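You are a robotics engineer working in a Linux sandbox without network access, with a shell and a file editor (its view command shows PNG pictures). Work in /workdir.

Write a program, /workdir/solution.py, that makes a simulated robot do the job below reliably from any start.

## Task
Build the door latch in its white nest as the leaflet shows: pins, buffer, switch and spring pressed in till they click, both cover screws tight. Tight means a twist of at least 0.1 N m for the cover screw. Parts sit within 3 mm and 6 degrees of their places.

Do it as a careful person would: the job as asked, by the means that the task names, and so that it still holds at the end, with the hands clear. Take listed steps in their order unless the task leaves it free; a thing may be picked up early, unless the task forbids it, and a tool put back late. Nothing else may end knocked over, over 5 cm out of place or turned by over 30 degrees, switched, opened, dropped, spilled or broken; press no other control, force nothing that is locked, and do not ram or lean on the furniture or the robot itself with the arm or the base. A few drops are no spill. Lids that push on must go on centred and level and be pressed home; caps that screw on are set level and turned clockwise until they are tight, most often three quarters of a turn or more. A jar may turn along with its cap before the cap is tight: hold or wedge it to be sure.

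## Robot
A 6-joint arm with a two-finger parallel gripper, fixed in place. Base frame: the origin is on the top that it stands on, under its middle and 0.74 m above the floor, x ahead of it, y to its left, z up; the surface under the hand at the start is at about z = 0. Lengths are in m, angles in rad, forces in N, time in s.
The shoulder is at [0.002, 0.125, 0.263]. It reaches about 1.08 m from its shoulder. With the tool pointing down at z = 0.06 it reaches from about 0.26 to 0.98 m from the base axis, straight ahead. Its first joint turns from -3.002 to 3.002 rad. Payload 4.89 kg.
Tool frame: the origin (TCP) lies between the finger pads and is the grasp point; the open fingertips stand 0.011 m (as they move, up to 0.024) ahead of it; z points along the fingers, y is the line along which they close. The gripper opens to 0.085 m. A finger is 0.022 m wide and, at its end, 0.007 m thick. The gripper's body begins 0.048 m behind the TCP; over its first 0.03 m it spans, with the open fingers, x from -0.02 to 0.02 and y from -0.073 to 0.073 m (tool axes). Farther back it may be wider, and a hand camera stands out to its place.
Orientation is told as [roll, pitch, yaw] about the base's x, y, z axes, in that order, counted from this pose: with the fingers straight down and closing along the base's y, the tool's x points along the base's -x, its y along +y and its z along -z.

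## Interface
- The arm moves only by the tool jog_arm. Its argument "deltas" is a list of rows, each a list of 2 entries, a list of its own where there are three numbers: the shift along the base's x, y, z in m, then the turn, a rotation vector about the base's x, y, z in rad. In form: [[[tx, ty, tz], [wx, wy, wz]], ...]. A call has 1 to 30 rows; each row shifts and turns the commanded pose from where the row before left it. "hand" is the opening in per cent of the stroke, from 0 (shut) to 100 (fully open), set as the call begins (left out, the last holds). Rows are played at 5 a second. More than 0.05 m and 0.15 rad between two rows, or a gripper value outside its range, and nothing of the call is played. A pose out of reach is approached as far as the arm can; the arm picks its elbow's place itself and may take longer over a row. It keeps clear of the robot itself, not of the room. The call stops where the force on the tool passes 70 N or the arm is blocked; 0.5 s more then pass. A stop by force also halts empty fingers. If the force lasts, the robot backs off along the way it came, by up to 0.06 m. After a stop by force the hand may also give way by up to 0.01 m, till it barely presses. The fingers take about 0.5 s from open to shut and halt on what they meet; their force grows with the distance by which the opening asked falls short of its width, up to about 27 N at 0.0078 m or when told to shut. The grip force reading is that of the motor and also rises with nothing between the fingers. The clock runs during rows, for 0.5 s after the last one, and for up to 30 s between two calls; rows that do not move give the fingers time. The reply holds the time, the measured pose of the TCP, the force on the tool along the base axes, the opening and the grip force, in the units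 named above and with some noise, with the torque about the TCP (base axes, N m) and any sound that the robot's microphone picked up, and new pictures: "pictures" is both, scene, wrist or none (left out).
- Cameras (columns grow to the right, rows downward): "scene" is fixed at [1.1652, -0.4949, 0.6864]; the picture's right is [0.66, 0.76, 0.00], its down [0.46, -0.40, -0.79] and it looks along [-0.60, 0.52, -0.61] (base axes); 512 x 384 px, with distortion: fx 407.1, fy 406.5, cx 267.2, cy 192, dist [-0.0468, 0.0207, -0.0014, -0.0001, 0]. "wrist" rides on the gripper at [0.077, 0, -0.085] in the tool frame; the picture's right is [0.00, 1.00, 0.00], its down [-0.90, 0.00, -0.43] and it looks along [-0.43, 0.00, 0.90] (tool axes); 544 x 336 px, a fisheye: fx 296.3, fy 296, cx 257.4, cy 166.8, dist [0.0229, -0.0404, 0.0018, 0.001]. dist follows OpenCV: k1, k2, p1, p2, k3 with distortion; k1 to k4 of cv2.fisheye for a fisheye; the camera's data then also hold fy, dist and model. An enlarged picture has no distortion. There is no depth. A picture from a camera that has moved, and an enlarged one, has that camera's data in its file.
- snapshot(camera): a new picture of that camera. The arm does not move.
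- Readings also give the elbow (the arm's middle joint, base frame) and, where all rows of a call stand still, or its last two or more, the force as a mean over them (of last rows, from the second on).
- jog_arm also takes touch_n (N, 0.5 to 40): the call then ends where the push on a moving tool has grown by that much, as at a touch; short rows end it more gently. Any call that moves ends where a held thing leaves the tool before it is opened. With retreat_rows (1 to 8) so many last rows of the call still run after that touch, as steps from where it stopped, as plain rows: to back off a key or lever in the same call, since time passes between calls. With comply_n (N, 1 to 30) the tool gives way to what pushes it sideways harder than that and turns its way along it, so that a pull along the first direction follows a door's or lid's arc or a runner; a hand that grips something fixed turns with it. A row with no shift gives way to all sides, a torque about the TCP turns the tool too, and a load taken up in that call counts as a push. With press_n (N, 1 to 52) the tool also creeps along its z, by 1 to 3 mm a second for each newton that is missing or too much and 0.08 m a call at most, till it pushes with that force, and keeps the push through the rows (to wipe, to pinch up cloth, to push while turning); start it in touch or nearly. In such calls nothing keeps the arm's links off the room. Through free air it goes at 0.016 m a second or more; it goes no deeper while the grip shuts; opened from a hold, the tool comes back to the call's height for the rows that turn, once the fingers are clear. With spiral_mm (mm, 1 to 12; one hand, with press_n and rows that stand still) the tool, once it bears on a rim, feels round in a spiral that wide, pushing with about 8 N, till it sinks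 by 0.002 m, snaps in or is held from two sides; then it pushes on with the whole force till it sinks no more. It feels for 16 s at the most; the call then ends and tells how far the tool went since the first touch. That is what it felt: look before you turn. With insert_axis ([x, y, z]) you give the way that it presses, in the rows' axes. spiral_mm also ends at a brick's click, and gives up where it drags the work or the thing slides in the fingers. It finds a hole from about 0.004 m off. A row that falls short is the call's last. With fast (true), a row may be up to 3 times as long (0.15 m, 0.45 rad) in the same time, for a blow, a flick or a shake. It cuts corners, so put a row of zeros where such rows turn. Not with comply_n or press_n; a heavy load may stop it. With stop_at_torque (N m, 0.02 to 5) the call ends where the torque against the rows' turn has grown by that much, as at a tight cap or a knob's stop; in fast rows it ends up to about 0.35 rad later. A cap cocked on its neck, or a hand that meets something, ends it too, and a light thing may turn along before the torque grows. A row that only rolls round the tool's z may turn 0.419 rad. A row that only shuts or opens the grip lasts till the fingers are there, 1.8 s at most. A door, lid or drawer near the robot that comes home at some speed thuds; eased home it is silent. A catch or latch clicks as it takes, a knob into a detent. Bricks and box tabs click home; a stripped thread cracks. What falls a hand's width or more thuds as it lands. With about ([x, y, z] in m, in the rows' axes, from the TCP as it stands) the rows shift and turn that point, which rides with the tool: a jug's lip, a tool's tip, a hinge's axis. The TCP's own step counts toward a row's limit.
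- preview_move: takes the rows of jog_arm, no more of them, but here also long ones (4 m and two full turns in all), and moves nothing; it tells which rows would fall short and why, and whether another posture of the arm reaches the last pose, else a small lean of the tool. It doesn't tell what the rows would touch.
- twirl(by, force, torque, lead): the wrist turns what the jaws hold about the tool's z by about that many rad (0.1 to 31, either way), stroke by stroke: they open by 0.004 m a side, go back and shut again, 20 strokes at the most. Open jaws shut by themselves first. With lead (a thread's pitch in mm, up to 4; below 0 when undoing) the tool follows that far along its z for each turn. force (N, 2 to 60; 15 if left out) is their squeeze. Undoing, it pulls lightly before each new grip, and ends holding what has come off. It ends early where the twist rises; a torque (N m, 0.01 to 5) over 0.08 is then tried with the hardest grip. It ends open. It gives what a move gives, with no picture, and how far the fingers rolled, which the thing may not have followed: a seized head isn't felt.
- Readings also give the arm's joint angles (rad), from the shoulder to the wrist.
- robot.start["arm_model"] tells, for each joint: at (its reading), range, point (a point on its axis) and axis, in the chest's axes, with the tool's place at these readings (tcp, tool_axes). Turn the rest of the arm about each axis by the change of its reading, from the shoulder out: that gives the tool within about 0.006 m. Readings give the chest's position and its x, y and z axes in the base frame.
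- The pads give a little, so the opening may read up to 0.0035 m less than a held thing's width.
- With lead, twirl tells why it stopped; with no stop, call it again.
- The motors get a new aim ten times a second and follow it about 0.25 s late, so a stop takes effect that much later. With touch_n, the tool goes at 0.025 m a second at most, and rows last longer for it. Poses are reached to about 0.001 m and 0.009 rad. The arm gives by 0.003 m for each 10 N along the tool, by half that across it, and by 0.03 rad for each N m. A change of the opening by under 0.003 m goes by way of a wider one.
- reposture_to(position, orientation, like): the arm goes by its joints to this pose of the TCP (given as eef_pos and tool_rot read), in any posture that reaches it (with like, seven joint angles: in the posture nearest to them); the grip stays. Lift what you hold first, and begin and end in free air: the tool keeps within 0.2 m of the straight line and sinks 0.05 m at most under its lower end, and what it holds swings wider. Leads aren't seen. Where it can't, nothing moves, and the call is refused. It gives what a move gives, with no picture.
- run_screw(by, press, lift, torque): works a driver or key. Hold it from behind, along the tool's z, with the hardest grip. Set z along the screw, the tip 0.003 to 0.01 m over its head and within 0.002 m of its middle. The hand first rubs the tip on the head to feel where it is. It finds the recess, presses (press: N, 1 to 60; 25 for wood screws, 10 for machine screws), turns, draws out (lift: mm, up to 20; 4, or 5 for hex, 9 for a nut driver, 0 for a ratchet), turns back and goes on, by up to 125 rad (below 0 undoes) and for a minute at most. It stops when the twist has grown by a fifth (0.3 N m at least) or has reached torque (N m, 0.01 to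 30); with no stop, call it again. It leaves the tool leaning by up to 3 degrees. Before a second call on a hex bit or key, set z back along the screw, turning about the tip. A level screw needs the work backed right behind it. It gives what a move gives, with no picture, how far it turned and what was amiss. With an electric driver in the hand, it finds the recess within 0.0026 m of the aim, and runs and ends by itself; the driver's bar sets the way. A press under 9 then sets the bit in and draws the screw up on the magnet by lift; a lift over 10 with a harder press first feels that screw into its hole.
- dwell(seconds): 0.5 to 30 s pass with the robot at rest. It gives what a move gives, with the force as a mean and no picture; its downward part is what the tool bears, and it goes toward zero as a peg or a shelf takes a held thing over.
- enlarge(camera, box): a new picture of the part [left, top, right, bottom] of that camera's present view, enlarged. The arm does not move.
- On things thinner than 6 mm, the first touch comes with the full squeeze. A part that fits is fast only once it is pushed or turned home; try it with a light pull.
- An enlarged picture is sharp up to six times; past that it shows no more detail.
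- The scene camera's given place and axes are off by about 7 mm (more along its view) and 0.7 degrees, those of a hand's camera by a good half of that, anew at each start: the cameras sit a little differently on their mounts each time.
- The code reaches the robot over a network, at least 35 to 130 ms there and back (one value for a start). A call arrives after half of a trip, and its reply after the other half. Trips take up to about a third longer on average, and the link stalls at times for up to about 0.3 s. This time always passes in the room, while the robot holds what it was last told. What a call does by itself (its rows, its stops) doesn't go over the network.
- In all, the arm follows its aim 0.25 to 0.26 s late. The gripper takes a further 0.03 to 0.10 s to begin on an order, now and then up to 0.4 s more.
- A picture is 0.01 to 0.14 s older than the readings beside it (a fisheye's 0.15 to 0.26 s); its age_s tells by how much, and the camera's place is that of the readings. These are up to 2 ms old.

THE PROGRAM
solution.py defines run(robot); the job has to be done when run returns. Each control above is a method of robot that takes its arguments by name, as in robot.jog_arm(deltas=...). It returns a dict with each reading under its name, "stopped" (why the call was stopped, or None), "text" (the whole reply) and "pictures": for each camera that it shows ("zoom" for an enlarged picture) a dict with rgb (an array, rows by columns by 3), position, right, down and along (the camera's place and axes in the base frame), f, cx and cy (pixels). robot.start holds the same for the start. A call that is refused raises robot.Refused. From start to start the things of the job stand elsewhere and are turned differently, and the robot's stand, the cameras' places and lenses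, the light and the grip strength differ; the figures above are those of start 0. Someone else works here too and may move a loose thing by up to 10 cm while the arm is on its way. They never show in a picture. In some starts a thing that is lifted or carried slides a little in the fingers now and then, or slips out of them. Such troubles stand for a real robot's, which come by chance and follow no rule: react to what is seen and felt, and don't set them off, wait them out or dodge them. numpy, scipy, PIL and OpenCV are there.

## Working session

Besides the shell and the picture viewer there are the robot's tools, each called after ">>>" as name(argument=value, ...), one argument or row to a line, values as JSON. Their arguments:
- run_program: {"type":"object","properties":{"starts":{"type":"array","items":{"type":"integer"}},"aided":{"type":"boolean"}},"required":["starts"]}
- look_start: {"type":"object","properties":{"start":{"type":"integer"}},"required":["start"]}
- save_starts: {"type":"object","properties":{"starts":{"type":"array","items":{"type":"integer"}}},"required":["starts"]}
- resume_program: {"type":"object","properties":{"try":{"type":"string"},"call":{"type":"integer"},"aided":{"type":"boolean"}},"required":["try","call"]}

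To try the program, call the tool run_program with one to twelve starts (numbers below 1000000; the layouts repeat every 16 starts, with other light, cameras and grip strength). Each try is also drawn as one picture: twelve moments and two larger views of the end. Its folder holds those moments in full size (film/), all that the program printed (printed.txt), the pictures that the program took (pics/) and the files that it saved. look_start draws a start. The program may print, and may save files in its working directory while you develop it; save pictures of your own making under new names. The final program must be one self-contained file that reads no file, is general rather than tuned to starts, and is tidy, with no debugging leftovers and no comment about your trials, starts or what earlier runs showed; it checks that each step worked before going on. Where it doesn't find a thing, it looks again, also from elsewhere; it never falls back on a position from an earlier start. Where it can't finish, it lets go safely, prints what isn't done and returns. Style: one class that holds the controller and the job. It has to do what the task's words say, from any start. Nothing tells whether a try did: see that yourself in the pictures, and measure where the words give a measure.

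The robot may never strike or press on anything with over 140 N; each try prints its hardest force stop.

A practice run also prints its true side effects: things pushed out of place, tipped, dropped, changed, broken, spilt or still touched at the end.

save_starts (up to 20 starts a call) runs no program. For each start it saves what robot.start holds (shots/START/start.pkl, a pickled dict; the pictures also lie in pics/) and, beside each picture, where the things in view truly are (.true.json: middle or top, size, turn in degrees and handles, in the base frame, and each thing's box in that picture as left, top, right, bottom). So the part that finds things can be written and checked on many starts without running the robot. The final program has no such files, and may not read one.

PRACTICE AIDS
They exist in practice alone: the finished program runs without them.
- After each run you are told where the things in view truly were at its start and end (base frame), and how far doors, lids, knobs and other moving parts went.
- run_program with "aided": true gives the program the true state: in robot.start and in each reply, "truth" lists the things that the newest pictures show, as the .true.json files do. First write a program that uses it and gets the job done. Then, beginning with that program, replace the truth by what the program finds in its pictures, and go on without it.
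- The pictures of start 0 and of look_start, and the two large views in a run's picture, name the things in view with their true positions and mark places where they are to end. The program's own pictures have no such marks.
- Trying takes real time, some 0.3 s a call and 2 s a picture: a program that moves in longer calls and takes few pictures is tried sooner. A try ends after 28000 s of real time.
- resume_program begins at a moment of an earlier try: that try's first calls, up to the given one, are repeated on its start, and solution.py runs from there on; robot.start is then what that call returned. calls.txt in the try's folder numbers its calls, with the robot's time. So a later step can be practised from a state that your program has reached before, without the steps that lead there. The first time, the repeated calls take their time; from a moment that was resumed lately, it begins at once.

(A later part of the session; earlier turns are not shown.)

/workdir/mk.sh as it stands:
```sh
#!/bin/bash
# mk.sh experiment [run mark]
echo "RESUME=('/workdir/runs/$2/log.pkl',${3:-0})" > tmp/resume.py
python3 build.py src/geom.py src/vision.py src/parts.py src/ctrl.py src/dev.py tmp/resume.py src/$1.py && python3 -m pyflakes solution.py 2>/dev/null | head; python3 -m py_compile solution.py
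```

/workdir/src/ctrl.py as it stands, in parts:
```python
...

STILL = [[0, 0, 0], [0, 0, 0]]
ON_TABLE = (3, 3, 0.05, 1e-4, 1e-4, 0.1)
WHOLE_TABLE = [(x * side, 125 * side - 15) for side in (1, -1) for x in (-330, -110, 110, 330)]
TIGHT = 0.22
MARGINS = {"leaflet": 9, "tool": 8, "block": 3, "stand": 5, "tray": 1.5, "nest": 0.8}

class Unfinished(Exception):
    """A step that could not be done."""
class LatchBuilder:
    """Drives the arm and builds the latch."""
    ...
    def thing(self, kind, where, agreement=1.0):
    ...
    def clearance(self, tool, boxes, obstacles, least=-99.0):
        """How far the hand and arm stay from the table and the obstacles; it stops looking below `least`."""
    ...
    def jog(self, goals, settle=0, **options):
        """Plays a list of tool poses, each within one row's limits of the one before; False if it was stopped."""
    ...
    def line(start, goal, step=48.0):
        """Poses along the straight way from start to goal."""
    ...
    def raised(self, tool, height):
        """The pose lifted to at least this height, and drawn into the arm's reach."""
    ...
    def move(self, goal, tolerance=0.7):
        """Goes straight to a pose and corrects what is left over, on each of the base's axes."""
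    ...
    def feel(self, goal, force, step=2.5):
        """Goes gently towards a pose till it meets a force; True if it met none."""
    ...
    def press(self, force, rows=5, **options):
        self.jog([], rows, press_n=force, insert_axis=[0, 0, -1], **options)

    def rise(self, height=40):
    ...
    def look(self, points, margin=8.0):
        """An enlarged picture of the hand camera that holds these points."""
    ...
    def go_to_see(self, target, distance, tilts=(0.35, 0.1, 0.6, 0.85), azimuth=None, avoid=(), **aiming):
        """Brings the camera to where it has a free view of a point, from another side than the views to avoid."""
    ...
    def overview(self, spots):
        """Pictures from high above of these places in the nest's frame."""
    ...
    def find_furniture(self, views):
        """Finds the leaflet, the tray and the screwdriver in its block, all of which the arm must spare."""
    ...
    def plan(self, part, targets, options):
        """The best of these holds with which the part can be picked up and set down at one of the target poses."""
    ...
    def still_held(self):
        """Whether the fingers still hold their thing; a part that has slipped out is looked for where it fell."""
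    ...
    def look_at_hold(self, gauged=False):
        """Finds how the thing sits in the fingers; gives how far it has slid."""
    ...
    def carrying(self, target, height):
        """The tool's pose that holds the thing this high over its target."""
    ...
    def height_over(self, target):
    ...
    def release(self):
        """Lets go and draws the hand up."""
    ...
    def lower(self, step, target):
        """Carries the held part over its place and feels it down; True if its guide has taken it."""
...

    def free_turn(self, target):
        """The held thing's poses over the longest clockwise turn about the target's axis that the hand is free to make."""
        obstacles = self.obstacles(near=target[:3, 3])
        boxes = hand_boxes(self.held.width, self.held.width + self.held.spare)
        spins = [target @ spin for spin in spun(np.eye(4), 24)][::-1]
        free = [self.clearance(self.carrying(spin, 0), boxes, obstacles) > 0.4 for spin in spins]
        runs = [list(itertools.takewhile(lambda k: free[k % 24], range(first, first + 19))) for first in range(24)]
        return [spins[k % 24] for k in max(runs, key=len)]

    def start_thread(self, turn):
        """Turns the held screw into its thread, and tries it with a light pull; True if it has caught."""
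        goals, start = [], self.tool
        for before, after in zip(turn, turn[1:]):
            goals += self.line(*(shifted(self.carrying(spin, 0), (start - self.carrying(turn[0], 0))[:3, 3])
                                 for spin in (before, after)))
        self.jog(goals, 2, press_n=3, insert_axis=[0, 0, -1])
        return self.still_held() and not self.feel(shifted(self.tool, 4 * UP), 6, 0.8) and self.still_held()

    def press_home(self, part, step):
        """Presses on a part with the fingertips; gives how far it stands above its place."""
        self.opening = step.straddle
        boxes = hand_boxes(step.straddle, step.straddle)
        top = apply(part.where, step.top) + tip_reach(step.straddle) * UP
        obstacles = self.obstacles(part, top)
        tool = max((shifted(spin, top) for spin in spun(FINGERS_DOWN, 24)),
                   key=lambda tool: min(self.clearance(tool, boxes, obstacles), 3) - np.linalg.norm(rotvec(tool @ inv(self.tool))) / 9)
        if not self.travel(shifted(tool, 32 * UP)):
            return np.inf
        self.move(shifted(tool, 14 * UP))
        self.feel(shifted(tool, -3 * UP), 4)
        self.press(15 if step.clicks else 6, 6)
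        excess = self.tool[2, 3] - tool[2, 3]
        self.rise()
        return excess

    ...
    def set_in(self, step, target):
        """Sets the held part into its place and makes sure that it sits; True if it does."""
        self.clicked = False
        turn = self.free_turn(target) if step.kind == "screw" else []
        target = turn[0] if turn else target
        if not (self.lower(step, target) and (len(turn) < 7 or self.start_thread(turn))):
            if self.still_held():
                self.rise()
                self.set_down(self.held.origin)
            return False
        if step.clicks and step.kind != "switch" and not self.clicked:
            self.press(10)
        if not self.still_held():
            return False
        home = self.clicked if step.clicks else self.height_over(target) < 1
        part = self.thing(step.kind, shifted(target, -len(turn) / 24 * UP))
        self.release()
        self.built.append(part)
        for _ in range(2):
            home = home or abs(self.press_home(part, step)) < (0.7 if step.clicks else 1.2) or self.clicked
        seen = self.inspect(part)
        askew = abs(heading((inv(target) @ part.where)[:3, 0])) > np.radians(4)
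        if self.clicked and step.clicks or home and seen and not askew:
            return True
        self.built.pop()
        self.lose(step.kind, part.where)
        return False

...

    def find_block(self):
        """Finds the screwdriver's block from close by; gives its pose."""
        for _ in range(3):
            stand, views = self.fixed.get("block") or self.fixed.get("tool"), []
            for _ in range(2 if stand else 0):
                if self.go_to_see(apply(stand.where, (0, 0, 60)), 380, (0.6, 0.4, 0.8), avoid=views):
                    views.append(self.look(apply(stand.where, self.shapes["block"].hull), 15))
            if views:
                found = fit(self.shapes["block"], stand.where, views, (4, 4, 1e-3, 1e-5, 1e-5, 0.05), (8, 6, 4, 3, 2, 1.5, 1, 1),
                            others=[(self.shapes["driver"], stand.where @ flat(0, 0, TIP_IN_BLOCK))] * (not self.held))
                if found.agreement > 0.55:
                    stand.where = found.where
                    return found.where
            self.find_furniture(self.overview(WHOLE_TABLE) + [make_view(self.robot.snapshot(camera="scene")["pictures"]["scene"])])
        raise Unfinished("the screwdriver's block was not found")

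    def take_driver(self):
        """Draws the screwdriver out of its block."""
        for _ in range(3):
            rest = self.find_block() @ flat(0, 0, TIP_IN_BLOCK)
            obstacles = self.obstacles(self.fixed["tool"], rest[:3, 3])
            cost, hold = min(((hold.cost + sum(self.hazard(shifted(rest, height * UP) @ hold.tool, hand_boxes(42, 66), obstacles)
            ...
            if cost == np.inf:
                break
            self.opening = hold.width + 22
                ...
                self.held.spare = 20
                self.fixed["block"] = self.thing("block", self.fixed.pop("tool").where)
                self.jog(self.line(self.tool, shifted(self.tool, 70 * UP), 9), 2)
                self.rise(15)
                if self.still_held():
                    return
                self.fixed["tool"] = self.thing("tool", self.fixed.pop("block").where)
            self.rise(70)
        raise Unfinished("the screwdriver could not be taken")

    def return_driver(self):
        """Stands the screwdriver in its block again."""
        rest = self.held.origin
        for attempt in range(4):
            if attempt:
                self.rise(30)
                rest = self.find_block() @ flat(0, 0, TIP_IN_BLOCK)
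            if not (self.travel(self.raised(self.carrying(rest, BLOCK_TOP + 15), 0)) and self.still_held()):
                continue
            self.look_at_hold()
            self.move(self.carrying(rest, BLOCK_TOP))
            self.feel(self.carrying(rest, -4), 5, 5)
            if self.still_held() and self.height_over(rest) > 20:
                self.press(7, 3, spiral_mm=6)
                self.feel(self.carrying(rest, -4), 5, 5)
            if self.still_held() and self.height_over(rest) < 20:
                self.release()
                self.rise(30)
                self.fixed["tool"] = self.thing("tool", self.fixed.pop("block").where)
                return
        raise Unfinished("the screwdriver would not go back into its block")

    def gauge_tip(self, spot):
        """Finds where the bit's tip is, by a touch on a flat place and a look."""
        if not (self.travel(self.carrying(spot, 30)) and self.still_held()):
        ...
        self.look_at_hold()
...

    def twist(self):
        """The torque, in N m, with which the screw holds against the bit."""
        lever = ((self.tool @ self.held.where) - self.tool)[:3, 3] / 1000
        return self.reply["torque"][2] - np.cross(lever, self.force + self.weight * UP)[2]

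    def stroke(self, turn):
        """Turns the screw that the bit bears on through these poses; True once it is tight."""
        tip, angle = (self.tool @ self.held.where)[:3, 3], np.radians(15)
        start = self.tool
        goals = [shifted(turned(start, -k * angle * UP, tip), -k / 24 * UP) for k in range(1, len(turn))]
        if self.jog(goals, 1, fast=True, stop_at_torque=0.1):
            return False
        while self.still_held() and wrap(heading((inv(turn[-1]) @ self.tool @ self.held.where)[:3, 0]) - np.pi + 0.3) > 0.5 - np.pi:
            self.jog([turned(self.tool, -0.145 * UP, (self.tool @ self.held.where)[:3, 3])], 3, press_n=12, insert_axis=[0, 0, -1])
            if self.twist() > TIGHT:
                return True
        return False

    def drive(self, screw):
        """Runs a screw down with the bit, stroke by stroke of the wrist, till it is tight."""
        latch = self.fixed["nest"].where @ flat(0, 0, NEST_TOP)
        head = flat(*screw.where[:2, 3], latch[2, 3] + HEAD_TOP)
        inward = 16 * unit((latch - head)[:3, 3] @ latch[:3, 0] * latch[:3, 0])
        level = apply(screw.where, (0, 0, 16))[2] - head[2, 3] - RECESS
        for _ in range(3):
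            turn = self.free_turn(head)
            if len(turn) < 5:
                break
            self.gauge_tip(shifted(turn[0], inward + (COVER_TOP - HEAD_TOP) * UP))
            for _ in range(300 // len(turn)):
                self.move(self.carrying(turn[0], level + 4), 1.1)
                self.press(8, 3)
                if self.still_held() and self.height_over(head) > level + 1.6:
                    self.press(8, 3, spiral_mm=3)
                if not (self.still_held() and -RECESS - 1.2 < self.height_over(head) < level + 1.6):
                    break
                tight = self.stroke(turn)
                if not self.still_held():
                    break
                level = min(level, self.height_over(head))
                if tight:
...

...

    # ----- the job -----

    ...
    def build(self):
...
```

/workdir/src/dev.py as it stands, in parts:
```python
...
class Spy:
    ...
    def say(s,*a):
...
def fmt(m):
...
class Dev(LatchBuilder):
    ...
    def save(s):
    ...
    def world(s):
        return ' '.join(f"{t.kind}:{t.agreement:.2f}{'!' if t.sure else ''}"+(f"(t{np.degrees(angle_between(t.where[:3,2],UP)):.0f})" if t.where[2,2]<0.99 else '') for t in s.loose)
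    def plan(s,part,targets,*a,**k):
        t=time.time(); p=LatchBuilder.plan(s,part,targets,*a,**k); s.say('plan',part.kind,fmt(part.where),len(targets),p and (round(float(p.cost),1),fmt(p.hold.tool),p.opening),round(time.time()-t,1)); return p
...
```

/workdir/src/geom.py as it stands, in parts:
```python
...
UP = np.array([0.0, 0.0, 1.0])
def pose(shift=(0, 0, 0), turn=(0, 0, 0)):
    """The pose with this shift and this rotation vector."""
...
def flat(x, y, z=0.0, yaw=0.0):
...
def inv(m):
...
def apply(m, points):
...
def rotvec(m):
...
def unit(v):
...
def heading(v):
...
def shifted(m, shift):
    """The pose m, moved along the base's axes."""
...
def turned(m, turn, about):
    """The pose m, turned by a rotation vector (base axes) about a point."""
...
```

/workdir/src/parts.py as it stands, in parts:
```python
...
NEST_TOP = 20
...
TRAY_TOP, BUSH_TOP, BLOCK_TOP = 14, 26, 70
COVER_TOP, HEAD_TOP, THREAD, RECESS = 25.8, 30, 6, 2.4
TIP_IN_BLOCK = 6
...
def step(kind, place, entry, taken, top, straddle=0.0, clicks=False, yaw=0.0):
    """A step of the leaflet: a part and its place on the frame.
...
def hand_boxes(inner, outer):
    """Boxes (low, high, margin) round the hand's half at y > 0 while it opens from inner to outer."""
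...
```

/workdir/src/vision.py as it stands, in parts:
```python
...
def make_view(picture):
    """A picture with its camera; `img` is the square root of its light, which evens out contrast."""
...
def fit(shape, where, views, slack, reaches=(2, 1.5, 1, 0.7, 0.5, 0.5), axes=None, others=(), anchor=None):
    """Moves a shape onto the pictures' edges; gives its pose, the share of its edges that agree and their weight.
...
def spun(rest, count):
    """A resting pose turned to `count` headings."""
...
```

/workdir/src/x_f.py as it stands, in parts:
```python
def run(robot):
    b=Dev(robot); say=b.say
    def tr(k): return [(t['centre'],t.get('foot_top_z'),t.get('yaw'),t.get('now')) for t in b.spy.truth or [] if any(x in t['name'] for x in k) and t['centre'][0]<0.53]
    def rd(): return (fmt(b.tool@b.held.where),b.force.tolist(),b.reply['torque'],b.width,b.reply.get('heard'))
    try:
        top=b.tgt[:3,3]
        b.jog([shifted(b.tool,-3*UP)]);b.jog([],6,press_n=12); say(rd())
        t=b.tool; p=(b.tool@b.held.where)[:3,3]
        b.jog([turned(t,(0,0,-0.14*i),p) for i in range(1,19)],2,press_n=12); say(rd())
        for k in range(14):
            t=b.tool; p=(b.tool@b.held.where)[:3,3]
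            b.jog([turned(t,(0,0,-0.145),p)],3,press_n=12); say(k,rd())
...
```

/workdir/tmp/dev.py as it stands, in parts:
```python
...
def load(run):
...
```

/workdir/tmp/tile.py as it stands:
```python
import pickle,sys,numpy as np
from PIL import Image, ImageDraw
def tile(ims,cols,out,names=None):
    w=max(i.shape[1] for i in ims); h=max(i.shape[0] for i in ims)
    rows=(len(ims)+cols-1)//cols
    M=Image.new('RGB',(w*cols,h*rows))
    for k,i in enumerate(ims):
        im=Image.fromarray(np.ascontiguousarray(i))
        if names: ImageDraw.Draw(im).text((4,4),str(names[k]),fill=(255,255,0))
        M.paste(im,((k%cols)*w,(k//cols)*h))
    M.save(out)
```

```bash
cd /workdir; python3 - <<'EOF'
import re
s=open('src/ctrl.py').read()
a=s.index('    def twist(self):')
b=s.index('    # ----- the job -----')
new='''    def twist(self):
        """The torque, in N m, with which the screw holds against the bit."""
        lever = (self.tool @ self.held.where - self.tool)[:3, 3] / 1000
        return self.reply["torque"][2] - np.cross(lever, self.force)[2]

    def swept(self, first):
        """How far the held thing has turned clockwise from a pose."""
        return (0.3 - heading((inv(first) @ self.tool @ self.held.where)[:3, 0])) % (2 * np.pi) - 0.3

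    def helix(self, start, angle, step, lead=0.0):
        """The tool's poses as the held thing turns clockwise about its own foot, and sinks by `lead` in a turn."""
        foot = (start @ self.held.where)[:3, 3]
        return [shifted(turned(start, -part * UP, foot), -part / (2 * np.pi) * lead * UP)
                for part in np.linspace(0, angle, int(abs(angle) / step) + 2)[1:]]

    def stroke(self, first, span):
        """Turns the screw that the bit bears on till `span` past its first pose; True once it is tight."""
        if self.jog(self.helix(self.tool, span, 0.3, PITCH), fast=True, stop_at_torque=0.1):
            return False
        for _ in range(int((span - self.swept(first)) / 0.14)):
            self.jog(self.helix(self.tool, 0.14, 0.145), 3, press_n=12, insert_axis=DOWN)
            if not self.still_held() or self.twist() > TIGHT:
                break
        return self.still_held() and self.twist() > TIGHT

    def drive(self, screw):
        """Runs a screw down with the bit, stroke by stroke of the wrist, till it is tight."""
        latch = self.fixed["nest"].where @ flat(0, 0, NEST_TOP)
        head = flat(*screw.where[:2, 3], latch[2, 3] + HEAD_TOP)
        inward = 16 * unit((latch - head)[:3, 3] @ latch[:3, 0] * latch[:3, 0])
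        level = apply(screw.where, (0, 0, 16))[2] - head[2, 3] - RECESS
        for _ in range(4):
            first, span = self.free_turn(head)
            if span < 1:
                break
            self.gauge_tip(shifted(first, inward + (COVER_TOP - HEAD_TOP) * UP))
            for _ in range(int(60 / span)):
                self.move(self.carrying(first, level + 4), 1.1)
                self.press(8, 3)
                if self.still_held() and self.height_over(head) > level + 1.6:
                    self.press(8, 3, spiral_mm=3)
                if not (self.still_held() and -RECESS - 1.2 < self.height_over(head) < level + 1.6):
                    break
                tight = self.stroke(first, span)
                if not self.still_held():
                    break
                level = min(level, self.height_over(head))
                if tight:
                    self.rise(30)
                    if level > 1.3 - RECESS:
                        raise Unfinished("a screw jams before its head is down")
                    screw.where = shifted(head, -16 * UP)
                    return
                lifted = shifted(self.tool, 8 * UP)
                self.jog([lifted] * 2 + self.helix(lifted, -self.swept(first), 0.4), 1, fast=True)
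            if not self.still_held():
                raise Unfinished("the screwdriver slipped out of the hand")
            self.rise(30)
        raise Unfinished("a screw could not be tightened")

    def tighten_screws(self):
        self.take_driver()
        for screw in self.built[-2:]:
            self.drive(screw)
        self.return_driver()

'''
s=s[:a]+new+s[b:]

a=s.index('    def free_turn(self, target):')
b=s.index('    def press_home(self')
new='''    def free_turn(self, target):
        """The longest clockwise turn that the hand is free to give the held thing: its first pose and its angle."""
        obstacles = self.obstacles(near=target[:3, 3])
        boxes = hand_boxes(self.held.width, self.held.width + self.held.spare)
        spins = [target @ spin for spin in spun(np.eye(4), 24)][::-1]
        free = [self.clearance(self.carrying(spin, 0), boxes, obstacles) > 0.4 for spin in spins]
        runs = [list(itertools.takewhile(lambda k: free[k % 24], range(first, first + 19))) for first in range(24)]
        run = max(runs, key=len) or [23]
        return spins[run[0]], np.radians(15) * (len(run) - 1)

    def start_thread(self, span):
        """Turns the held screw into its thread, and tries it with a light pull; True if it has caught."""
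        self.jog(self.helix(self.tool, span, 0.145), 2, press_n=3, insert_axis=DOWN)
        return self.still_held() and not self.feel(shifted(self.tool, 4 * UP), 6, 0.8) and self.still_held()

'''
s=s[:a]+new+s[b:]
s=s.replace('''        turn = self.free_turn(target) if step.kind == "screw" else []
        target = turn[0] if turn else target
        if not (self.lower(step, target) and (len(turn) < 7 or self.start_thread(turn))):
''','''        target, span = self.free_turn(target) if step.kind == "screw" else (target, 0)
        if not (self.lower(step, target) and (span < 1.5 or self.start_thread(span))):
''')
s=s.replace("shifted(target, -len(turn) / 24 * UP))","shifted(target, -span / (2 * np.pi) * PITCH * UP))")
s=s.replace("insert_axis=[0, 0, -1]","insert_axis=DOWN").replace("STILL = [[0, 0, 0], [0, 0, 0]]\n","STILL, DOWN = [[0, 0, 0], [0, 0, 0]], [0, 0, -1]\n")

a=s.index('    def find_block(self):')
b=s.index('    def take_driver(self):')
new='''    def find_block(self):
        """Finds the screwdriver's block from close by; gives the screwdriver's pose in it."""
        for _ in range(3):
            stand, views = self.fixed.get("tool"), []
            for _ in range(2 if stand else 0):
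                if self.go_to_see(apply(stand.where, (0, 0, 60)), 380, (0.6, 0.4, 0.8), avoid=views):
                    views.append(self.look(apply(stand.where, self.shapes["block"].hull), 15))
                    driver = views[-1].tool @ self.held.where if self.held else stand.where @ flat(0, 0, TIP_IN_BLOCK)
                    views[-1].screens.append((self.shapes["driver"], driver))
            if views:
                found = fit(self.shapes["block"], stand.where, views, (4, 4, 1e-3, 1e-5, 1e-5, 0.05), (8, 6, 4, 3, 2, 1.5, 1, 1))
                if found.agreement > 0.55:
                    stand.where = found.where
                    return found.where @ flat(0, 0, TIP_IN_BLOCK)
            self.find_furniture(self.overview(WHOLE_TABLE) + [make_view(self.robot.snapshot(camera="scene")["pictures"]["scene"])])
        raise Unfinished("the screwdriver's block was not found")

'''
s=s[:a]+new+s[b:]
s=s.replace("rest = self.find_block() @ flat(0, 0, TIP_IN_BLOCK)\n            obstacles","rest = self.find_block()\n            obstacles")
s=s.replace('''                self.fixed["block"] = self.thing("block", self.fixed.pop("tool").where)
                self.jog(self.line(self.tool, shifted(self.tool, 70 * UP), 9), 2)
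                self.rise(15)
                if self.still_held():
                    return
                self.fixed["tool"] = self.thing("tool", self.fixed.pop("block").where)
''','''                self.jog(self.line(self.tool, shifted(self.tool, 70 * UP), 9), 2)
                self.rise(15)
                if self.still_held():
                    self.fixed["tool"].shape = self.shapes["block"]
                    return
''')
a=s.index('    def return_driver(self):')
b=s.index('    def gauge_tip(self')
new='''    def return_driver(self):
        """Stands the screwdriver in its block again."""
        for _ in range(4):
            rest = self.find_block()
            rest = min((rest @ spin for spin in spun(np.eye(4), 2)), key=lambda where: np.linalg.norm(rotvec(where @ inv(self.held.origin))))
            if not (self.travel(self.raised(self.carrying(rest, BLOCK_TOP + 15), 0)) and self.still_held()):
                continue
            self.look_at_hold()
            self.move(self.carrying(rest, BLOCK_TOP))
            stands = not self.feel(self.carrying(rest, -4), 5, 5)
            if self.still_held() and self.height_over(rest) > 20:
                self.press(7, 3, spiral_mm=6)
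                stands = not self.feel(self.carrying(rest, -4), 5, 5)
            if not self.still_held():
                break
            if stands and self.height_over(rest) < 20:
                self.release()
                self.rise(30)
                self.fixed["tool"].shape = self.shapes["tool"]
                return
            self.rise(BLOCK_TOP + 15 - self.height_over(rest))
        raise Unfinished("the screwdriver would not go back into its block")

'''
s=s[:a]+new+s[b:]
s=s.replace('"tool": 8, "block": 3, ','"tool": 6, ')
open('src/ctrl.py','w').write(s)
p=open('src/parts.py').read()
p=p.replace("COVER_TOP, HEAD_TOP, THREAD, RECESS = 25.8, 30, 6, 2.4","COVER_TOP, HEAD_TOP, THREAD, PITCH, RECESS = 25.8, 30, 6, 1, 2.4")
open('src/parts.py','w').write(p)

d=open('src/dev.py').read()
a=d.index('    def plan(s,')
d=d[:a]+'''    def true(s,kind,near):
        name={'driver':'screwdriver'}.get(kind,kind)
        T=[t for t in s.spy.truth or [] if name in t['name']]
        if not T: return None
        t=min(T,key=lambda t:np.linalg.norm(np.array(t.get('middle') or t.get('top'))[:2]*1000-near[:2]))
        return {k:t[k] for k in t if k in('middle','top','foot_top_z','yaw','tilt')}
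def logged(name,before=None,after=None):
    def f(s,*a,**k):
        t=time.process_time(); b=before(s,*a,**k) if before else ''
        try: r=getattr(LatchBuilder,name)(s,*a,**k)
        except Unfinished as e:
            s.say(name,'UNFINISHED',e); raise
        s.say(name,*(after(s,r,b,*a,**k) if after else [r]),f'cpu{time.process_time()-t:.0f}' if time.process_time()-t>1.5 else '')
        return r
    setattr(Dev,name,f)
def tip(s): return fmt(s.tool@s.held.where) if s.held else 'EMPTY'
logged('survey',after=lambda s,r,b:[fmt(s.fixed['nest'].where),list(s.fixed),s.world()])
logged('search',after=lambda s,r,b,kind,near,effort:[kind,effort,s.world()])
logged('find',after=lambda s,r,b,kind,near=None:[kind,fmt(r.where),round(r.agreement,2)])
logged('plan',after=lambda s,p,b,part,targets,o:[part.kind,len(targets),p and (round(float(p.cost),1),fmt(p.hold.tool),p.opening)])
logged('pick',after=lambda s,r,b,part,plan:[r,round(s.width,1)])
logged('close_on',after=lambda s,r,b,kind,grasp,hold:[r,round(s.width,1),hold.width,fmt(inv(grasp)@s.tool)])
logged('look_at_hold',lambda s,**k:s.held.where.copy(),lambda s,r,w,**k:[fmt(pose(-w[:3,3])@s.held.where@inv(w)@pose(w[:3,3])),round(r,2)])
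logged('lower',after=lambda s,r,b,step,target:[r,s.held and fmt(inv(target)@s.tool@s.held.where),s.force,s.clicked])
logged('press_home',after=lambda s,r,b,*a:[round(r,2),s.clicked])
logged('inspect',lambda s,part:part.where.copy(),lambda s,r,w,part:[r,fmt(inv(w)@part.where),s.true(part.kind,w[:3,3])])
logged('set_in'); logged('restage'); logged('set_down'); logged('take_driver'); logged('return_driver'); logged('drive')
logged('lose',after=lambda s,r,b,kind,where:[kind,fmt(where),s.width])
logged('free_turn',after=lambda s,r,b,t:[fmt(r[0]),round(r[1],2)])
logged('start_thread',after=lambda s,r,b,span:[r,tip(s),s.force])
logged('find_block',after=lambda s,r,b:[fmt(r),s.true('driver',r[:3,3])])
logged('gauge_tip',after=lambda s,r,b,spot:[fmt(s.held.where)])
logged('stroke',lambda s,*a:tip(s),lambda s,r,b,first,span:[r,b,'->',tip(s),s.held and round(s.swept(first),2),s.held and round(s.twist(),3),s.force])
logged('install',after=lambda s,r,b,step:['DONE',step.kind,f'real {time.time()-s.t0:.0f} cpu {time.process_time():.0f}'])
_travel=LatchBuilder.travel
def travel(s,goal):
    r=_travel(s,goal)
    if not r: s.say('travel failed',fmt(goal))
    return r
Dev.travel=travel
'''
open('src/dev.py','w').write(d)
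open('src/x_all.py','w').write('''def run(robot):
    d=Dev(robot)
    try:
        d.build()
    except Exception:
        d.say(traceback.format_exc()); print(traceback.format_exc()[-600:])
    try:
        r=d.robot.snapshot(camera='scene'); d.say('END',f'real {time.time()-d.t0:.0f} cpu {time.process_time():.0f}')
    finally:
        d.save()
''')
EOF
./mk.sh x_all; python3 -c "import pyflakes" ; ls runs | tail -5; df -h /workdir | tail -1; free -m; python3 -c "
import json;print(json.dumps(json.load(open('shots/3/pics/000_scene.true.json'))['things'][:3]))"
```

```text
029_start3
030_start3
031_start3
032_start3
033_start3
/dev/vda        252G  1.8G   80G   3% /
               total        used        free      shared  buff/cache   available
Mem:            3984         213        3868          13          52        3771
Swap:              0           0           0
[{"name": "latch frame", "centre": [0.364, 0.047, 0.012], "size": [0.13, 0.084, 0.023], "yaw": -175.0, "tilt": 0, "foot_top_z": [0.0, 0.023], "box": [186, 205, 241, 252]}, {"name": "latch claw", "centre": [0.413, 0.166, 0.008], "size": [0.055, 0.033, 0.016], "yaw": -23.0, "tilt": 0, "foot_top_z": [0.0, 0.016], "box": [253, 203, 268, 223]}, {"name": "latch pawl", "centre": [0.15, 0.338, 0.008], "size": [0.031, 0.056, 0.016], "yaw": -10.0, "tilt": 0, "foot_top_z": [0.0, 0.016], "box": [234, 125, 253, 135]}]Traceback (most recent call last):
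  File "<string>", line 1, in <module>
    import pyflakes
ModuleNotFoundError: No module named 'pyflakes'
```

```bash
cd /workdir; sed -i "s/t.get('middle') or t.get('top')/t['centre']/; s/('middle','top','foot_top_z','yaw','tilt')/('centre','foot_top_z','yaw','tilt')/" src/dev.py; ./mk.sh x_all; python3 -c "
import json;print([t['name'] for t in json.load(open('shots/3/pics/000_scene.true.json'))['things']])"
cat > tmp/lint.py <<'EOF'
import ast,sys,builtins,re
src=open(sys.argv[1] if len(sys.argv)>1 else 'solution.py').read(); t=ast.parse(src)
stored=set(dir(builtins)); used={}
for n in ast.walk(t):
    if isinstance(n,ast.Name): (stored.add(n.id) if not isinstance(n.ctx,ast.Load) else used.setdefault(n.id,n.lineno))
    elif isinstance(n,(ast.FunctionDef,ast.ClassDef)): stored.add(n.name)
    elif isinstance(n,ast.arg): stored.add(n.arg)
    elif isinstance(n,ast.alias): stored.add((n.asname or n.name).split('.')[0])
    elif isinstance(n,ast.ExceptHandler) and n.name: stored.add(n.name)
print('undefined',[(k,v) for k,v in used.items() if k not in stored])
defs={n.name for n in ast.walk(t) if isinstance(n,ast.FunctionDef)}
attrs={n.attr for n in ast.walk(t) if isinstance(n,ast.Attribute) and isinstance(n.value,ast.Name) and n.value.id=='self' and isinstance(n.ctx,ast.Store)}
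print('self.?',{n.attr for n in ast.walk(t) if isinstance(n,ast.Attribute) and isinstance(n.value,ast.Name) and n.value.id=='self' and n.attr not in defs|attrs})
names=defs|{x.id for n in t.body if isinstance(n,ast.Assign) for tg in n.targets for x in ast.walk(tg) if isinstance(x,ast.Name)}
print('unused',[k for k in names if len(re.findall(r'\b'+k+r'\b',src))<2])
print('long',[i+1 for i,l in enumerate(src.split('\n')) if len(l)>130][:20])
EOF
python3 tmp/lint.py
```

```text
['latch frame', 'latch claw', 'latch pawl', 'release lever', 'latch cover', 'pivot pin', 'pivot pin', 'rubber buffer', 'micro switch', 'pawl spring', 'cover screw', 'leaflet']
undefined []
self.? set()
unused ['mark', '__getattr__']
long [1380, 1475, 1563, 1572, 1591, 1719, 1726, 1729, 1749, 1754, 1756, 1762, 1775, 1782, 1785, 1795]
```

>>> run_program(
  starts=[3,0,6,12],
  aided=true,
)

```text
start 3: the program ran to its end; ended at 446 s after 191 calls; force stops 0; side effects: none; picture: runs/034_start3/film.png
truly, at the start (base frame, m): latch frame middle [0.364, 0.047, 0.012], turned -175.0 degrees; latch claw middle [0.413, 0.166, 0.008], turned -23.0 degrees; latch pawl middle [0.15, 0.338, 0.008], turned -10.0 degrees; release lever middle [0.238, 0.303, 0.01], turned 52.0 degrees; latch cover middle [0.359, 0.342, 0.009], turned 27.0 degrees; pivot pin middle [0.552, 0.155, 0.015], turned 24.0 degrees; pivot pin middle [0.486, 0.451, 0.015], turned 134.0 degrees; rubber buffer middle [0.583, 0.399, 0.009], turned 121.0 degrees; micro switch middle [0.515, 0.376, 0.008], turned -60.0 degrees; pawl spring middle [0.741, 0.145, 0.007], turned -165.0 degrees; cover screw middle [0.788, 0.121, 0.008], turned 6.0 degrees; leaflet middle [0.56, 0.601, 0.133], turned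 0.0 degrees
truly, at the end (base frame, m): latch frame middle [0.5, 0.27, 0.032], turned 0.0 degrees; latch claw middle [0.413, 0.166, 0.008], turned -23.0 degrees; latch pawl middle [0.15, 0.338, 0.008], turned -10.0 degrees; release lever middle [0.238, 0.303, 0.01], turned 52.0 degrees; latch cover middle [0.359, 0.342, 0.009], turned 27.0 degrees; pivot pin middle [0.474, 0.262, 0.035], turned -6.0 degrees; pivot pin middle [0.528, 0.28, 0.035], turned 118.0 degrees; rubber buffer middle [0.5, 0.287, 0.029], turned 30.0 degrees; micro switch middle [0.498, 0.347, 0.006], turned -62.0 degrees; pawl spring middle [0.741, 0.145, 0.007], turned -165.0 degrees; cover screw middle [0.788, 0.121, 0.008], turned 6.0 degrees; cover screw middle [0.581, 0.354, 0.008], turned -15.0 degrees; electric cross screwdriver middle [0.722, 0.412, 0.159], turned -18.0 degrees; way bar (green end pushed in: it drives in; red: o middle [0.72, 0.408, 0.108], slid to 0.005 (shut -0.005, open 0.005); leaflet middle [0.56, 0.601, 0.133], turned 0.0 degrees; electric cross screwdriver shaft middle [0.722, 0.413, 0.055], turned to -0.0 degrees (shut 0.0, open 360.0)
truly, parts that move: way bar (green end pushed in: it drives in; red: o slides from -5 (shut) to 5 (open) mm: 5 at the start, 5 to 5 on the way, 5 at the end; electric cross screwdriver shaft turns from 0 (shut) to 360 (open) degrees: -0 at the start, -0 to -0 on the way, -0 at the end
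Stopped, as the switch cannot be gripped where it lies. Not done: setting in the switch, setting in the spring, setting in the claw, setting in the pawl, setting in the lever, setting in the cover, setting in the screw, setting in the screw, tightening the screws, clearing away.

start 0: the program ran to its end; ended at 627 s after 261 calls; force stops 0; side effects: none; picture: runs/034_start0/film.png
truly, at the start (base frame, m): latch frame middle [0.476, -0.043, 0.012], turned -146.0 degrees; latch claw middle [0.374, 0.119, 0.008], turned -114.0 degrees; latch pawl middle [0.218, 0.142, 0.008], turned -61.0 degrees; release lever middle [0.397, 0.245, 0.01], turned -101.0 degrees; latch cover middle [0.527, 0.253, 0.009], turned 18.0 degrees; pivot pin middle [0.934, 0.172, 0.015], turned 6.0 degrees; pivot pin middle [0.642, 0.023, 0.015], turned -117.0 degrees; rubber buffer middle [0.77, 0.246, 0.009], turned 79.0 degrees; micro switch middle [0.629, -0.04, 0.008], turned -151.0 degrees; pawl spring middle [0.958, -0.068, 0.007], turned -164.0 degrees; cover screw middle [0.918, 0.016, 0.008], turned 108.0 degrees; leaflet middle [0.64, 0.445, 0.133], turned -5.0 degrees
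truly, at the end (base frame, m): latch frame middle [0.6, 0.12, 0.032], turned 0.0 degrees; latch claw middle [0.587, 0.112, 0.034], turned 2.0 degrees; latch pawl middle [0.218, 0.142, 0.008], turned -61.0 degrees; release lever middle [0.397, 0.245, 0.01], turned -101.0 degrees; latch cover middle [0.527, 0.253, 0.009], turned 18.0 degrees; pivot pin middle [0.574, 0.112, 0.035], turned -98.0 degrees; pivot pin middle [0.628, 0.13, 0.035], turned -99.0 degrees; rubber buffer middle [0.6, 0.137, 0.029], turned 3.0 degrees; micro switch middle [0.572, 0.14, 0.029], turned -1.0 degrees; pawl spring middle [0.643, 0.106, 0.028], turned 0.0 degrees; cover screw middle [0.918, 0.016, 0.008], turned 108.0 degrees; cover screw middle [0.718, 0.24, 0.008], turned 115.0 degrees; leaflet middle [0.64, 0.445, 0.133], turned -5.0 degrees; electric cross screwdriver middle [0.924, 0.267, 0.159], turned -16.0 degrees; way bar (green end pushed in: it drives in; red: o middle [0.923, 0.263, 0.108], slid to 0.005 (shut -0.005, open 0.005); electric cross screwdriver shaft middle [0.924, 0.268, 0.055], turned to -0.0 degrees (shut 0.0, open 360.0)
truly, parts that move: way bar (green end pushed in: it drives in; red: o slides from -5 (shut) to 5 (open) mm: 5 at the start, 5 to 5 on the way, 5 at the end; electric cross screwdriver shaft turns from 0 (shut) to 360 (open) degrees: -0 at the start, -0 to -0 on the way, -0 at the end
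Stopped, as the claw would not go in. Not done: setting in the claw, setting in the pawl, setting in the lever, setting in the cover, setting in the screw, setting in the screw, tightening the screws, clearing away.

start 6: the program ran to its end; ended at 621 s after 272 calls; force stops 0; side effects: none; picture: runs/034_start6/film.png
truly, at the start (base frame, m): latch frame middle [0.34, 0.16, 0.012], turned -4.0 degrees; latch claw middle [0.469, 0.081, 0.008], turned -41.0 degrees; latch pawl middle [0.158, 0.249, 0.008], turned -105.0 degrees; release lever middle [0.392, 0.276, 0.01], turned -109.0 degrees; latch cover middle [0.389, 0.425, 0.009], turned 109.0 degrees; pivot pin middle [0.884, 0.281, 0.015], turned 41.0 degrees; pivot pin middle [0.659, 0.194, 0.015], turned 132.0 degrees; rubber buffer middle [0.678, 0.101, 0.009], turned -107.0 degrees; micro switch middle [0.555, 0.374, 0.008], turned -136.0 degrees; pawl spring middle [0.951, 0.106, 0.007], turned 130.0 degrees; cover screw middle [0.525, 0.09, 0.008], turned 169.0 degrees; cover screw middle [0.764, 0.062, 0.008], turned -22.0 degrees
truly, at the end (base frame, m): latch frame middle [0.55, 0.22, 0.032], turned 0.0 degrees; latch claw middle [0.537, 0.212, 0.034], turned 0.0 degrees; latch pawl middle [0.572, 0.214, 0.042], turned -6.0 degrees; release lever middle [0.392, 0.276, 0.01], turned -109.0 degrees; latch cover middle [0.389, 0.425, 0.009], turned 109.0 degrees; pivot pin middle [0.578, 0.23, 0.035], turned 177.0 degrees; rubber buffer middle [0.55, 0.237, 0.029], turned -166.0 degrees; micro switch middle [0.522, 0.24, 0.029], turned 0.0 degrees; pawl spring middle [0.593, 0.206, 0.028], turned 0.0 degrees; cover screw middle [0.525, 0.09, 0.008], turned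 169.0 degrees; cover screw middle [0.764, 0.062, 0.008], turned -22.0 degrees
truly, parts that move: way bar (green end pushed in: it drives in; red: o slides from -5 (shut) to 5 (open) mm: 5 at the start, 5 to 5 on the way, 5 at the end; electric cross screwdriver shaft turns from 0 (shut) to 360 (open) degrees: -0 at the start, -0 to -0 on the way, -0 at the end
Stopped, as no pawl was found. Not done: setting in the pawl, setting in the lever, setting in the cover, setting in the screw, setting in the screw, tightening the screws, clearing away.

start 12: the program ran to its end; ended at 1494 s after 671 calls; force stops 0; side effects: none; picture: runs/034_start12/film.png
truly, at the start (base frame, m): latch frame middle [0.611, 0.113, 0.012], turned 5.0 degrees; latch claw middle [0.542, 0.409, 0.008], turned -85.0 degrees; latch pawl middle [0.413, 0.366, 0.008], turned -89.0 degrees; release lever middle [0.396, 0.176, 0.01], turned -26.0 degrees; latch cover middle [0.659, 0.362, 0.009], turned 20.0 degrees; pivot pin middle [0.579, 0.471, 0.015], turned 128.0 degrees; pivot pin middle [0.774, 0.133, 0.015], turned -123.0 degrees; rubber buffer middle [0.769, 0.089, 0.009], turned -3.0 degrees; micro switch middle [0.962, 0.203, 0.008], turned -54.0 degrees; pawl spring middle [0.791, 0.296, 0.007], turned -12.0 degrees; cover screw middle [0.756, 0.314, 0.008], turned -157.0 degrees; cover screw middle [0.943, 0.256, 0.008], turned 119.0 degrees
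truly, at the end (base frame, m): latch frame middle [0.6, 0.27, 0.032], turned 0.0 degrees; latch claw middle [0.587, 0.261, 0.034], turned -2.0 degrees; latch pawl middle [0.624, 0.263, 0.034], turned 0.0 degrees; release lever middle [0.649, 0.269, 0.046], turned 0.0 degrees; latch cover middle [0.6, 0.279, 0.052], turned 0.0 degrees; pivot pin middle [0.574, 0.262, 0.035], turned -155.0 degrees; pawl spring middle [0.643, 0.256, 0.028], turned 0.0 degrees; cover screw middle [0.548, 0.298, 0.042], turned -57.0 degrees; cover screw middle [0.652, 0.298, 0.044], turned -15.0 degrees; electric cross screwdriver middle [0.8, 0.403, 0.159], turned -7.0 degrees; way bar (green end pushed in: it drives in; red: o middle [0.799, 0.398, 0.109], slid to 0.005 (shut -0.005, open 0.005); electric cross screwdriver shaft middle [0.798, 0.403, 0.055], turned to 0.0 degrees (shut 0.0, open 360.0); tool block middle [0.798, 0.403, 0.035], turned -7.0 degrees; leaflet middle [0.612, 0.612, 0.133], turned -3.0 degrees
truly, parts that move: way bar (green end pushed in: it drives in; red: o slides from -5 (shut) to 5 (open) mm: 5 at the start, 5 to 5 on the way, 5 at the end; electric cross screwdriver shaft turns from 0 (shut) to 360 (open) degrees: -0 at the start, -0 to -0 on the way, 0 at the end
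Stopped, as a screw could not be tightened. Not done: tightening the screws, clearing away.
```

```bash
cd /workdir; cut -c1-230 runs/034_start12/trace.txt | grep -v "jog_arm" | head -150
```

```text
[27 57s] survey 600.11 270.12 0.07 /0.0 -0.0 -0.1; ['stand', 'nest', 'leaflet', 'tray', 'tool'] frame:0.95 cover:0.71 claw:0.88 pawl:0.85 lever:0.89 switch:0.73 buffer:0.91 screw:0.48 spring:0.75(t12) pin:0.70 screw:0.67 pin:0.56 
[29 92s] find frame 610.40 112.88 -0.01 /0.0 0.0 5.0; 0.85 
[29 92s] plan frame 1 (0.1, '0.00 40.30 32.07 /0.0 180.0 0.0;', 12.4) 
[37 104s] close_on True 4.0 3.4 -0.53 -0.46 -0.36 /0.0 0.2 -0.1; 
[38 106s] pick True 4.0 
[40 109s] look_at_hold -0.62 0.24 1.85 /-0.4 -0.4 0.1; 2.59 cpu2
[51 128s] lower True -0.13 -0.58 -2.16 /0.4 -0.0 -0.0; [ 0.3  0.6 -1.9] False cpu2
[54 132s] inspect True 0.00 0.00 0.00 /0.0 0.0 0.1; {'centre': [0.6, 0.27, 0.032], 'yaw': 0.0, 'tilt': 0, 'foot_top_z': [0.02, 0.043]} 
[54 132s] set_in True cpu2
[54 132s] install DONE frame real 234 cpu 77 cpu4
[58 140s] find pin 773.97 133.74 0.01 /-0.0 -0.0 1.9; 0.72 cpu2
[58 140s] plan pin 24 (0.3, '0.00 0.00 33.20 /0.0 180.0 0.0;', 19) 
[74 165s] close_on True 9.6 10 0.20 0.02 0.40 /-0.1 0.2 0.3; 
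[75 167s] pick True 9.6 
[77 170s] look_at_hold -0.03 0.05 0.03 /0.5 -0.6 0.1; 0.41 
[83 180s] lower True -0.78 -0.15 -0.10 /0.0 0.1 -0.4; [ 0.8 -0.8  0.7] True 
[86 183s] inspect True 0.00 0.00 0.00 /0.0 0.0 0.0; {'centre': [0.574, 0.262, 0.035], 'yaw': -155.0, 'tilt': 0, 'foot_top_z': [0.02, 0.05]} 
[86 183s] set_in True 
[86 183s] install DONE pin real 279 cpu 80 cpu3
[90 192s] find pin 579.13 470.69 0.00 /0.0 0.0 -0.8; 0.64 cpu2
[90 192s] plan pin 24 (0.2, '0.00 0.00 33.20 /0.0 180.0 0.0;', 19) 
[97 206s] close_on True 10.1 10 0.20 -0.32 -0.20 /0.1 -0.1 0.1; 
[98 208s] pick True 10.1 
[100 211s] look_at_hold -0.08 0.07 0.79 /0.5 0.2 0.1; 0.89 
[103 215s] lower True -0.44 -0.25 1.75 /0.3 -0.1 0.3; [ 0.2 -0.4 -0.3] False 
[107 220s] inspect True 0.00 0.00 0.00 /0.0 0.0 0.0; {'centre': [0.628, 0.28, 0.035], 'yaw': 114.0, 'tilt': 0, 'foot_top_z': [0.02, 0.05]} 
[107 220s] set_in True 
[107 220s] install DONE pin real 310 cpu 82 cpu3
[111 229s] find buffer 768.36 89.40 0.01 /-0.0 -0.0 4.1; 0.73 cpu3
[111 229s] plan buffer 24 (0.7, '0.00 0.00 30.67 /0.0 180.0 0.0;', 24) 
[119 245s] close_on True 15.0 15 0.14 -0.09 -0.14 /-0.2 0.2 0.3; 
[120 247s] pick True 15.0 
[122 250s] look_at_hold 0.06 0.14 0.06 /0.2 -0.5 -0.0; 0.3 
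[125 256s] lower True -0.34 -0.26 -0.03 /0.2 0.3 0.2; [0.7 0.8 0.3] True 
[128 259s] inspect True 0.00 0.00 0.00 /0.0 0.0 0.0; {'centre': [0.6, 0.287, 0.029], 'yaw': -52.0, 'tilt': 0, 'foot_top_z': [0.02, 0.038]} 
[128 259s] set_in True 
[128 259s] install DONE buffer real 342 cpu 86 cpu4
[132 268s] find switch 964.69 205.33 -0.03 /0.0 0.0 -56.8; 0.67 cpu5
[132 268s] plan switch 1 (4.6, '-1.54 -3.50 37.70 /0.0 150.0 0.0;', 25.5) 
[142 288s] close_on True 16.9 16.5 -0.74 0.15 0.17 /0.3 -0.5 0.4; 
[143 290s] pick True 16.9 
[145 294s] look_at_hold 0.61 0.07 -0.13 /0.1 1.6 0.3; 0.72 
[149 300s] lower True -0.97 -0.78 1.72 /-0.2 -0.3 0.4; [0.  0.2 0.7] False 
[156 314s] press_home 0.29 True 
[157 314s] inspect True 0.00 0.00 0.00 /0.0 0.0 0.0; {'centre': [0.572, 0.289, 0.029], 'yaw': 1.0, 'tilt': 0, 'foot_top_z': [0.02, 0.037]} 
[157 314s] set_in True 
[157 314s] install DONE switch real 385 cpu 93 cpu6
[161 322s] find spring 800.40 293.73 0.34 /-1.3 -11.5 -12.4; 0.82 cpu4
[161 322s] plan spring 1 (6.3, '7.79 0.00 35.17 /-0.0 -170.0 -0.0;', 20.6) 
[169 338s] close_on True 12.2 11.6 -0.46 -0.25 0.17 /-0.1 0.1 0.0; 
[170 340s] pick True 12.2 
[172 342s] look_at_hold 0.36 0.01 0.14 /0.7 0.6 0.5; 0.51 
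[176 348s] lower True 0.41 0.33 1.44 /0.1 -0.0 0.1; [ 0.9  0.7 -3.1] True 
[179 352s] inspect True 0.00 0.00 0.00 /0.0 0.0 0.0; {'centre': [0.643, 0.256, 0.028], 'yaw': 0.0, 'tilt': 0, 'foot_top_z': [0.02, 0.036]} 
[179 352s] set_in True 
[179 352s] install DONE spring real 415 cpu 98 cpu6
[181 355s] find claw 540.59 421.89 -0.01 /-0.0 0.0 -85.0; 0.95 
[181 355s] plan claw 1 (1.5, '0.00 0.00 34.59 /46.6 173.9 0.0;', 27) 
[188 369s] close_on True 17.5 18 -0.26 -0.26 -0.12 /0.3 0.4 0.1; 
[189 370s] pick True 17.5 
[191 374s] look_at_hold -0.32 0.35 0.11 /-0.4 0.2 -0.3; 0.69 
[195 382s] lower True -0.36 -0.02 -0.20 /0.2 0.1 -0.1; [-0.6 -0.4 -0.1] False 
[198 385s] inspect True 0.00 0.00 0.00 /-0.0 -0.0 -0.0; {'centre': [0.587, 0.261, 0.034], 'yaw': 0.0, 'tilt': 1, 'foot_top_z': [0.025, 0.043]} 
[198 385s] set_in True 
[198 385s] install DONE claw real 440 cpu 101 cpu2
[200 390s] find pawl 429.38 362.25 -0.00 /-0.0 0.0 -89.4; 0.88 
[200 390s] plan pawl 1 (9.3, '-5.90 -24.00 35.62 /147.4 -103.2 0.0;', 14) cpu5
[207 404s] close_on True 5.0 5 0.26 0.13 0.22 /0.3 -0.1 -0.3; 
[208 406s] pick True 5.0 
[209 408s] travel failed 621.86 255.96 100.87 /-146.5 104.6 -0.0;
[209 408s] lower False -137.10 70.12 40.10 /0.2 0.3 -63.6; [0.1 0.1 0.3] False 
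[209 408s] lose pawl 492.32 352.72 66.17 /0.2 0.3 -64.6; 0.0 
[209 408s] set_in False 
[213 414s] search pawl 0 cover:0.71 lever:0.93 screw:0.48 screw:0.67 pawl:0.83 cpu2
[215 420s] find pawl 412.00 377.62 -0.00 /-0.0 -0.0 -143.6; 0.88 cpu3
[215 420s] plan pawl 1 (9.4, '-5.90 -24.00 35.62 /147.4 -103.2 0.0;', 14) cpu5
[221 434s] close_on True 5.0 5 -0.59 -0.64 0.12 /-0.2 0.3 -0.0; 
[222 436s] pick True 5.0 
[224 441s] look_at_hold 0.44 0.74 0.34 /-0.5 1.1 -0.9; 1.15 
[233 455s] lower True 1.29 -2.13 6.85 /0.5 -0.1 0.5; [-0.3 -0.8  1.2] False 
[241 469s] press_home -0.01 False 
[242 469s] inspect True 0.00 0.00 0.00 /0.0 0.0 1.5; {'centre': [0.624, 0.263, 0.034], 'yaw': 3.0, 'tilt': 0, 'foot_top_z': [0.026, 0.042]} 
[242 469s] set_in True 
[242 469s] install DONE pawl real 515 cpu 116 cpu15
[244 474s] find lever 381.78 195.15 -0.03 /0.0 -0.0 -25.8; 0.86 
[244 474s] plan lever 1 (4.8, '31.19 -15.61 26.11 /40.5 175.4 0.0;', 26.4) 
[252 486s] close_on True 17.9 17.4 -0.18 0.49 0.27 /0.1 0.0 0.1; 
[253 488s] pick True 17.9 
[255 491s] look_at_hold -0.09 0.37 0.14 /-0.5 -0.2 -0.1; 0.56 
[260 504s] lower True -0.35 0.57 -0.40 /-0.7 -0.1 -1.8; [ 0.3 -0.3  0.6] False 
[263 507s] inspect True 0.00 0.00 0.00 /-0.0 -0.0 -1.8; {'centre': [0.648, 0.269, 0.046], 'yaw': -2.0, 'tilt': 0, 'foot_top_z': [0.036, 0.056]} 
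[263 507s] set_in True 
[263 507s] install DONE lever real 551 cpu 118 cpu2
[265 511s] find cover 661.98 354.23 -0.01 /-0.0 -0.0 19.8; 0.86 cpu2
[265 511s] plan cover 1 (0.2, '-4.00 17.05 29.13 /0.0 180.0 0.0;', 14.5) 
[274 530s] close_on True 6.2 5.5 0.15 0.49 0.32 /-0.0 -0.3 0.0; 
[275 532s] pick True 6.2 
[277 534s] look_at_hold 0.29 0.14 0.22 /-0.6 0.3 0.2; 0.61 
[282 547s] lower True 0.12 -0.60 -1.78 /0.4 -0.3 -0.5; [0.2 1.6 0.3] False 
[285 550s] inspect True 0.00 0.00 0.00 /-0.0 -0.0 -0.3; {'centre': [0.6, 0.279, 0.051], 'yaw': 0.0, 'tilt': 0, 'foot_top_z': [0.043, 0.06]} 
[285 550s] set_in True 
[285 550s] install DONE cover real 591 cpu 122 cpu4
[289 558s] find screw 755.91 314.22 -0.02 /-0.0 -0.0 -1.0; 0.77 cpu2
[289 558s] plan screw 24 (1.3, '0.00 0.00 31.70 /0.0 180.0 0.0;', 20) 
[299 573s] close_on True 11.0 11 -0.07 0.76 -0.23 /-0.0 0.2 0.1; 
[300 575s] pick True 11.0 
[300 575s] free_turn 548.13 298.17 40.07 /-0.0 -0.0 179.9; 4.71 
[302 581s] look_at_hold -0.11 0.13 0.03 /0.6 -1.5 0.0; 0.44 
[308 594s] lower True -0.32 0.63 -0.52 /-0.7 0.3 0.1; [0.6 2.  0.6] False 
[311 604s] start_thread False 547.99 297.61 40.36 /-0.0 0.7 -90.0; [ 0.2  1.2 -4.5] 
[313 612s] lose screw 756.88 313.71 20.05 /0.2 -0.0 44.1; 0.1 
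[313 612s] set_down None 
[313 612s] set_in False 
[321 634s] find screw 942.49 256.32 -0.00 /0.0 0.0 0.1; 0.6 cpu4
[321 634s] plan screw 24 (1.9, '0.00 0.00 33.70 /0.0 180.0 0.0;', 20) 
[329 647s] close_on True 10.8 11 -0.26 -0.32 -0.31 /0.1 0.1 -0.1; 
[330 649s] pick True 10.8 
[330 649s] free_turn 548.13 298.17 40.07 /-0.0 -0.0 179.9; 4.71 
[332 656s] look_at_hold -0.74 0.21 -0.00 /0.4 -0.9 -0.0; 0.77 
[341 683s] look_at_hold -4.55 0.08 -3.69 /-0.5 -17.2 -0.1; 6.21 
[341 683s] lower False 4.75 -0.63 25.64 /0.5 -17.1 -0.1; [-0.1  0.6 -1. ] False 
[343 691s] travel failed 947.28 256.09 50.37 /0.1 -161.9 0.2;
[346 696s] set_down None 
[346 696s] set_in False 
[361 738s] search screw 0  cpu5
[377 774s] search screw 1 screw:0.32 cpu40
[381 814s] find screw 870.48 237.49 16.62 /-102.4 -16.9 -128.7; 0.57 cpu53
[381 814s] plan screw 24 None 
[381 814s] plan screw 24 (14.7, '-21.29 0.00 17.99 /0.0 110.0 0.0;', 20) 
[389 830s] close_on True 10.0 11 -0.21 -0.46 -0.21 /-0.2 0.1 0.1; 
[390 832s] pick True 10.0 
[394 843s] set_down None 
[394 843s] restage None 
[398 850s] find screw 383.97 386.58 2.63 /-95.6 -26.5 -120.2; 0.65 cpu2
[398 850s] plan screw 24 (10.7, '-14.77 0.00 31.69 /0.0 160.0 0.0;', 20) 
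[406 866s] close_on True 10.5 11 0.18 0.36 -0.19 /-0.3 0.1 -0.1; 
[407 868s] pick True 10.5 
[407 868s] free_turn 548.13 298.17 40.07 /-0.0 -0.0 29.9; 2.36 
[409 872s] look_at_hold -0.69 0.44 0.77 /-1.3 -2.4 0.4; 1.17 
[418 887s] lose screw 548.67 293.16 43.44 /0.4 0.3 30.0; 0.1 
[418 887s] lower False None [ 0.1 -0.8  0.8] False 
[418 887s] set_in False 
[424 903s] search screw 0 screw:0.60(t77) 
[428 913s] find screw 576.40 351.06 2.66 /71.2 -51.5 89.5; 0.65 cpu7
[428 913s] plan screw 24 None 
[428 913s] plan screw 24 (14.4, '-21.72 0.00 13.89 /0.0 110.0 0.0;', 20) 
[436 933s] close_on True 10.9 11 -0.32 -0.54 0.01 /0.2 -0.3 -0.1; 
[437 935s] pick True 10.9 
[441 945s] set_down None 
[441 945s] restage None 
```

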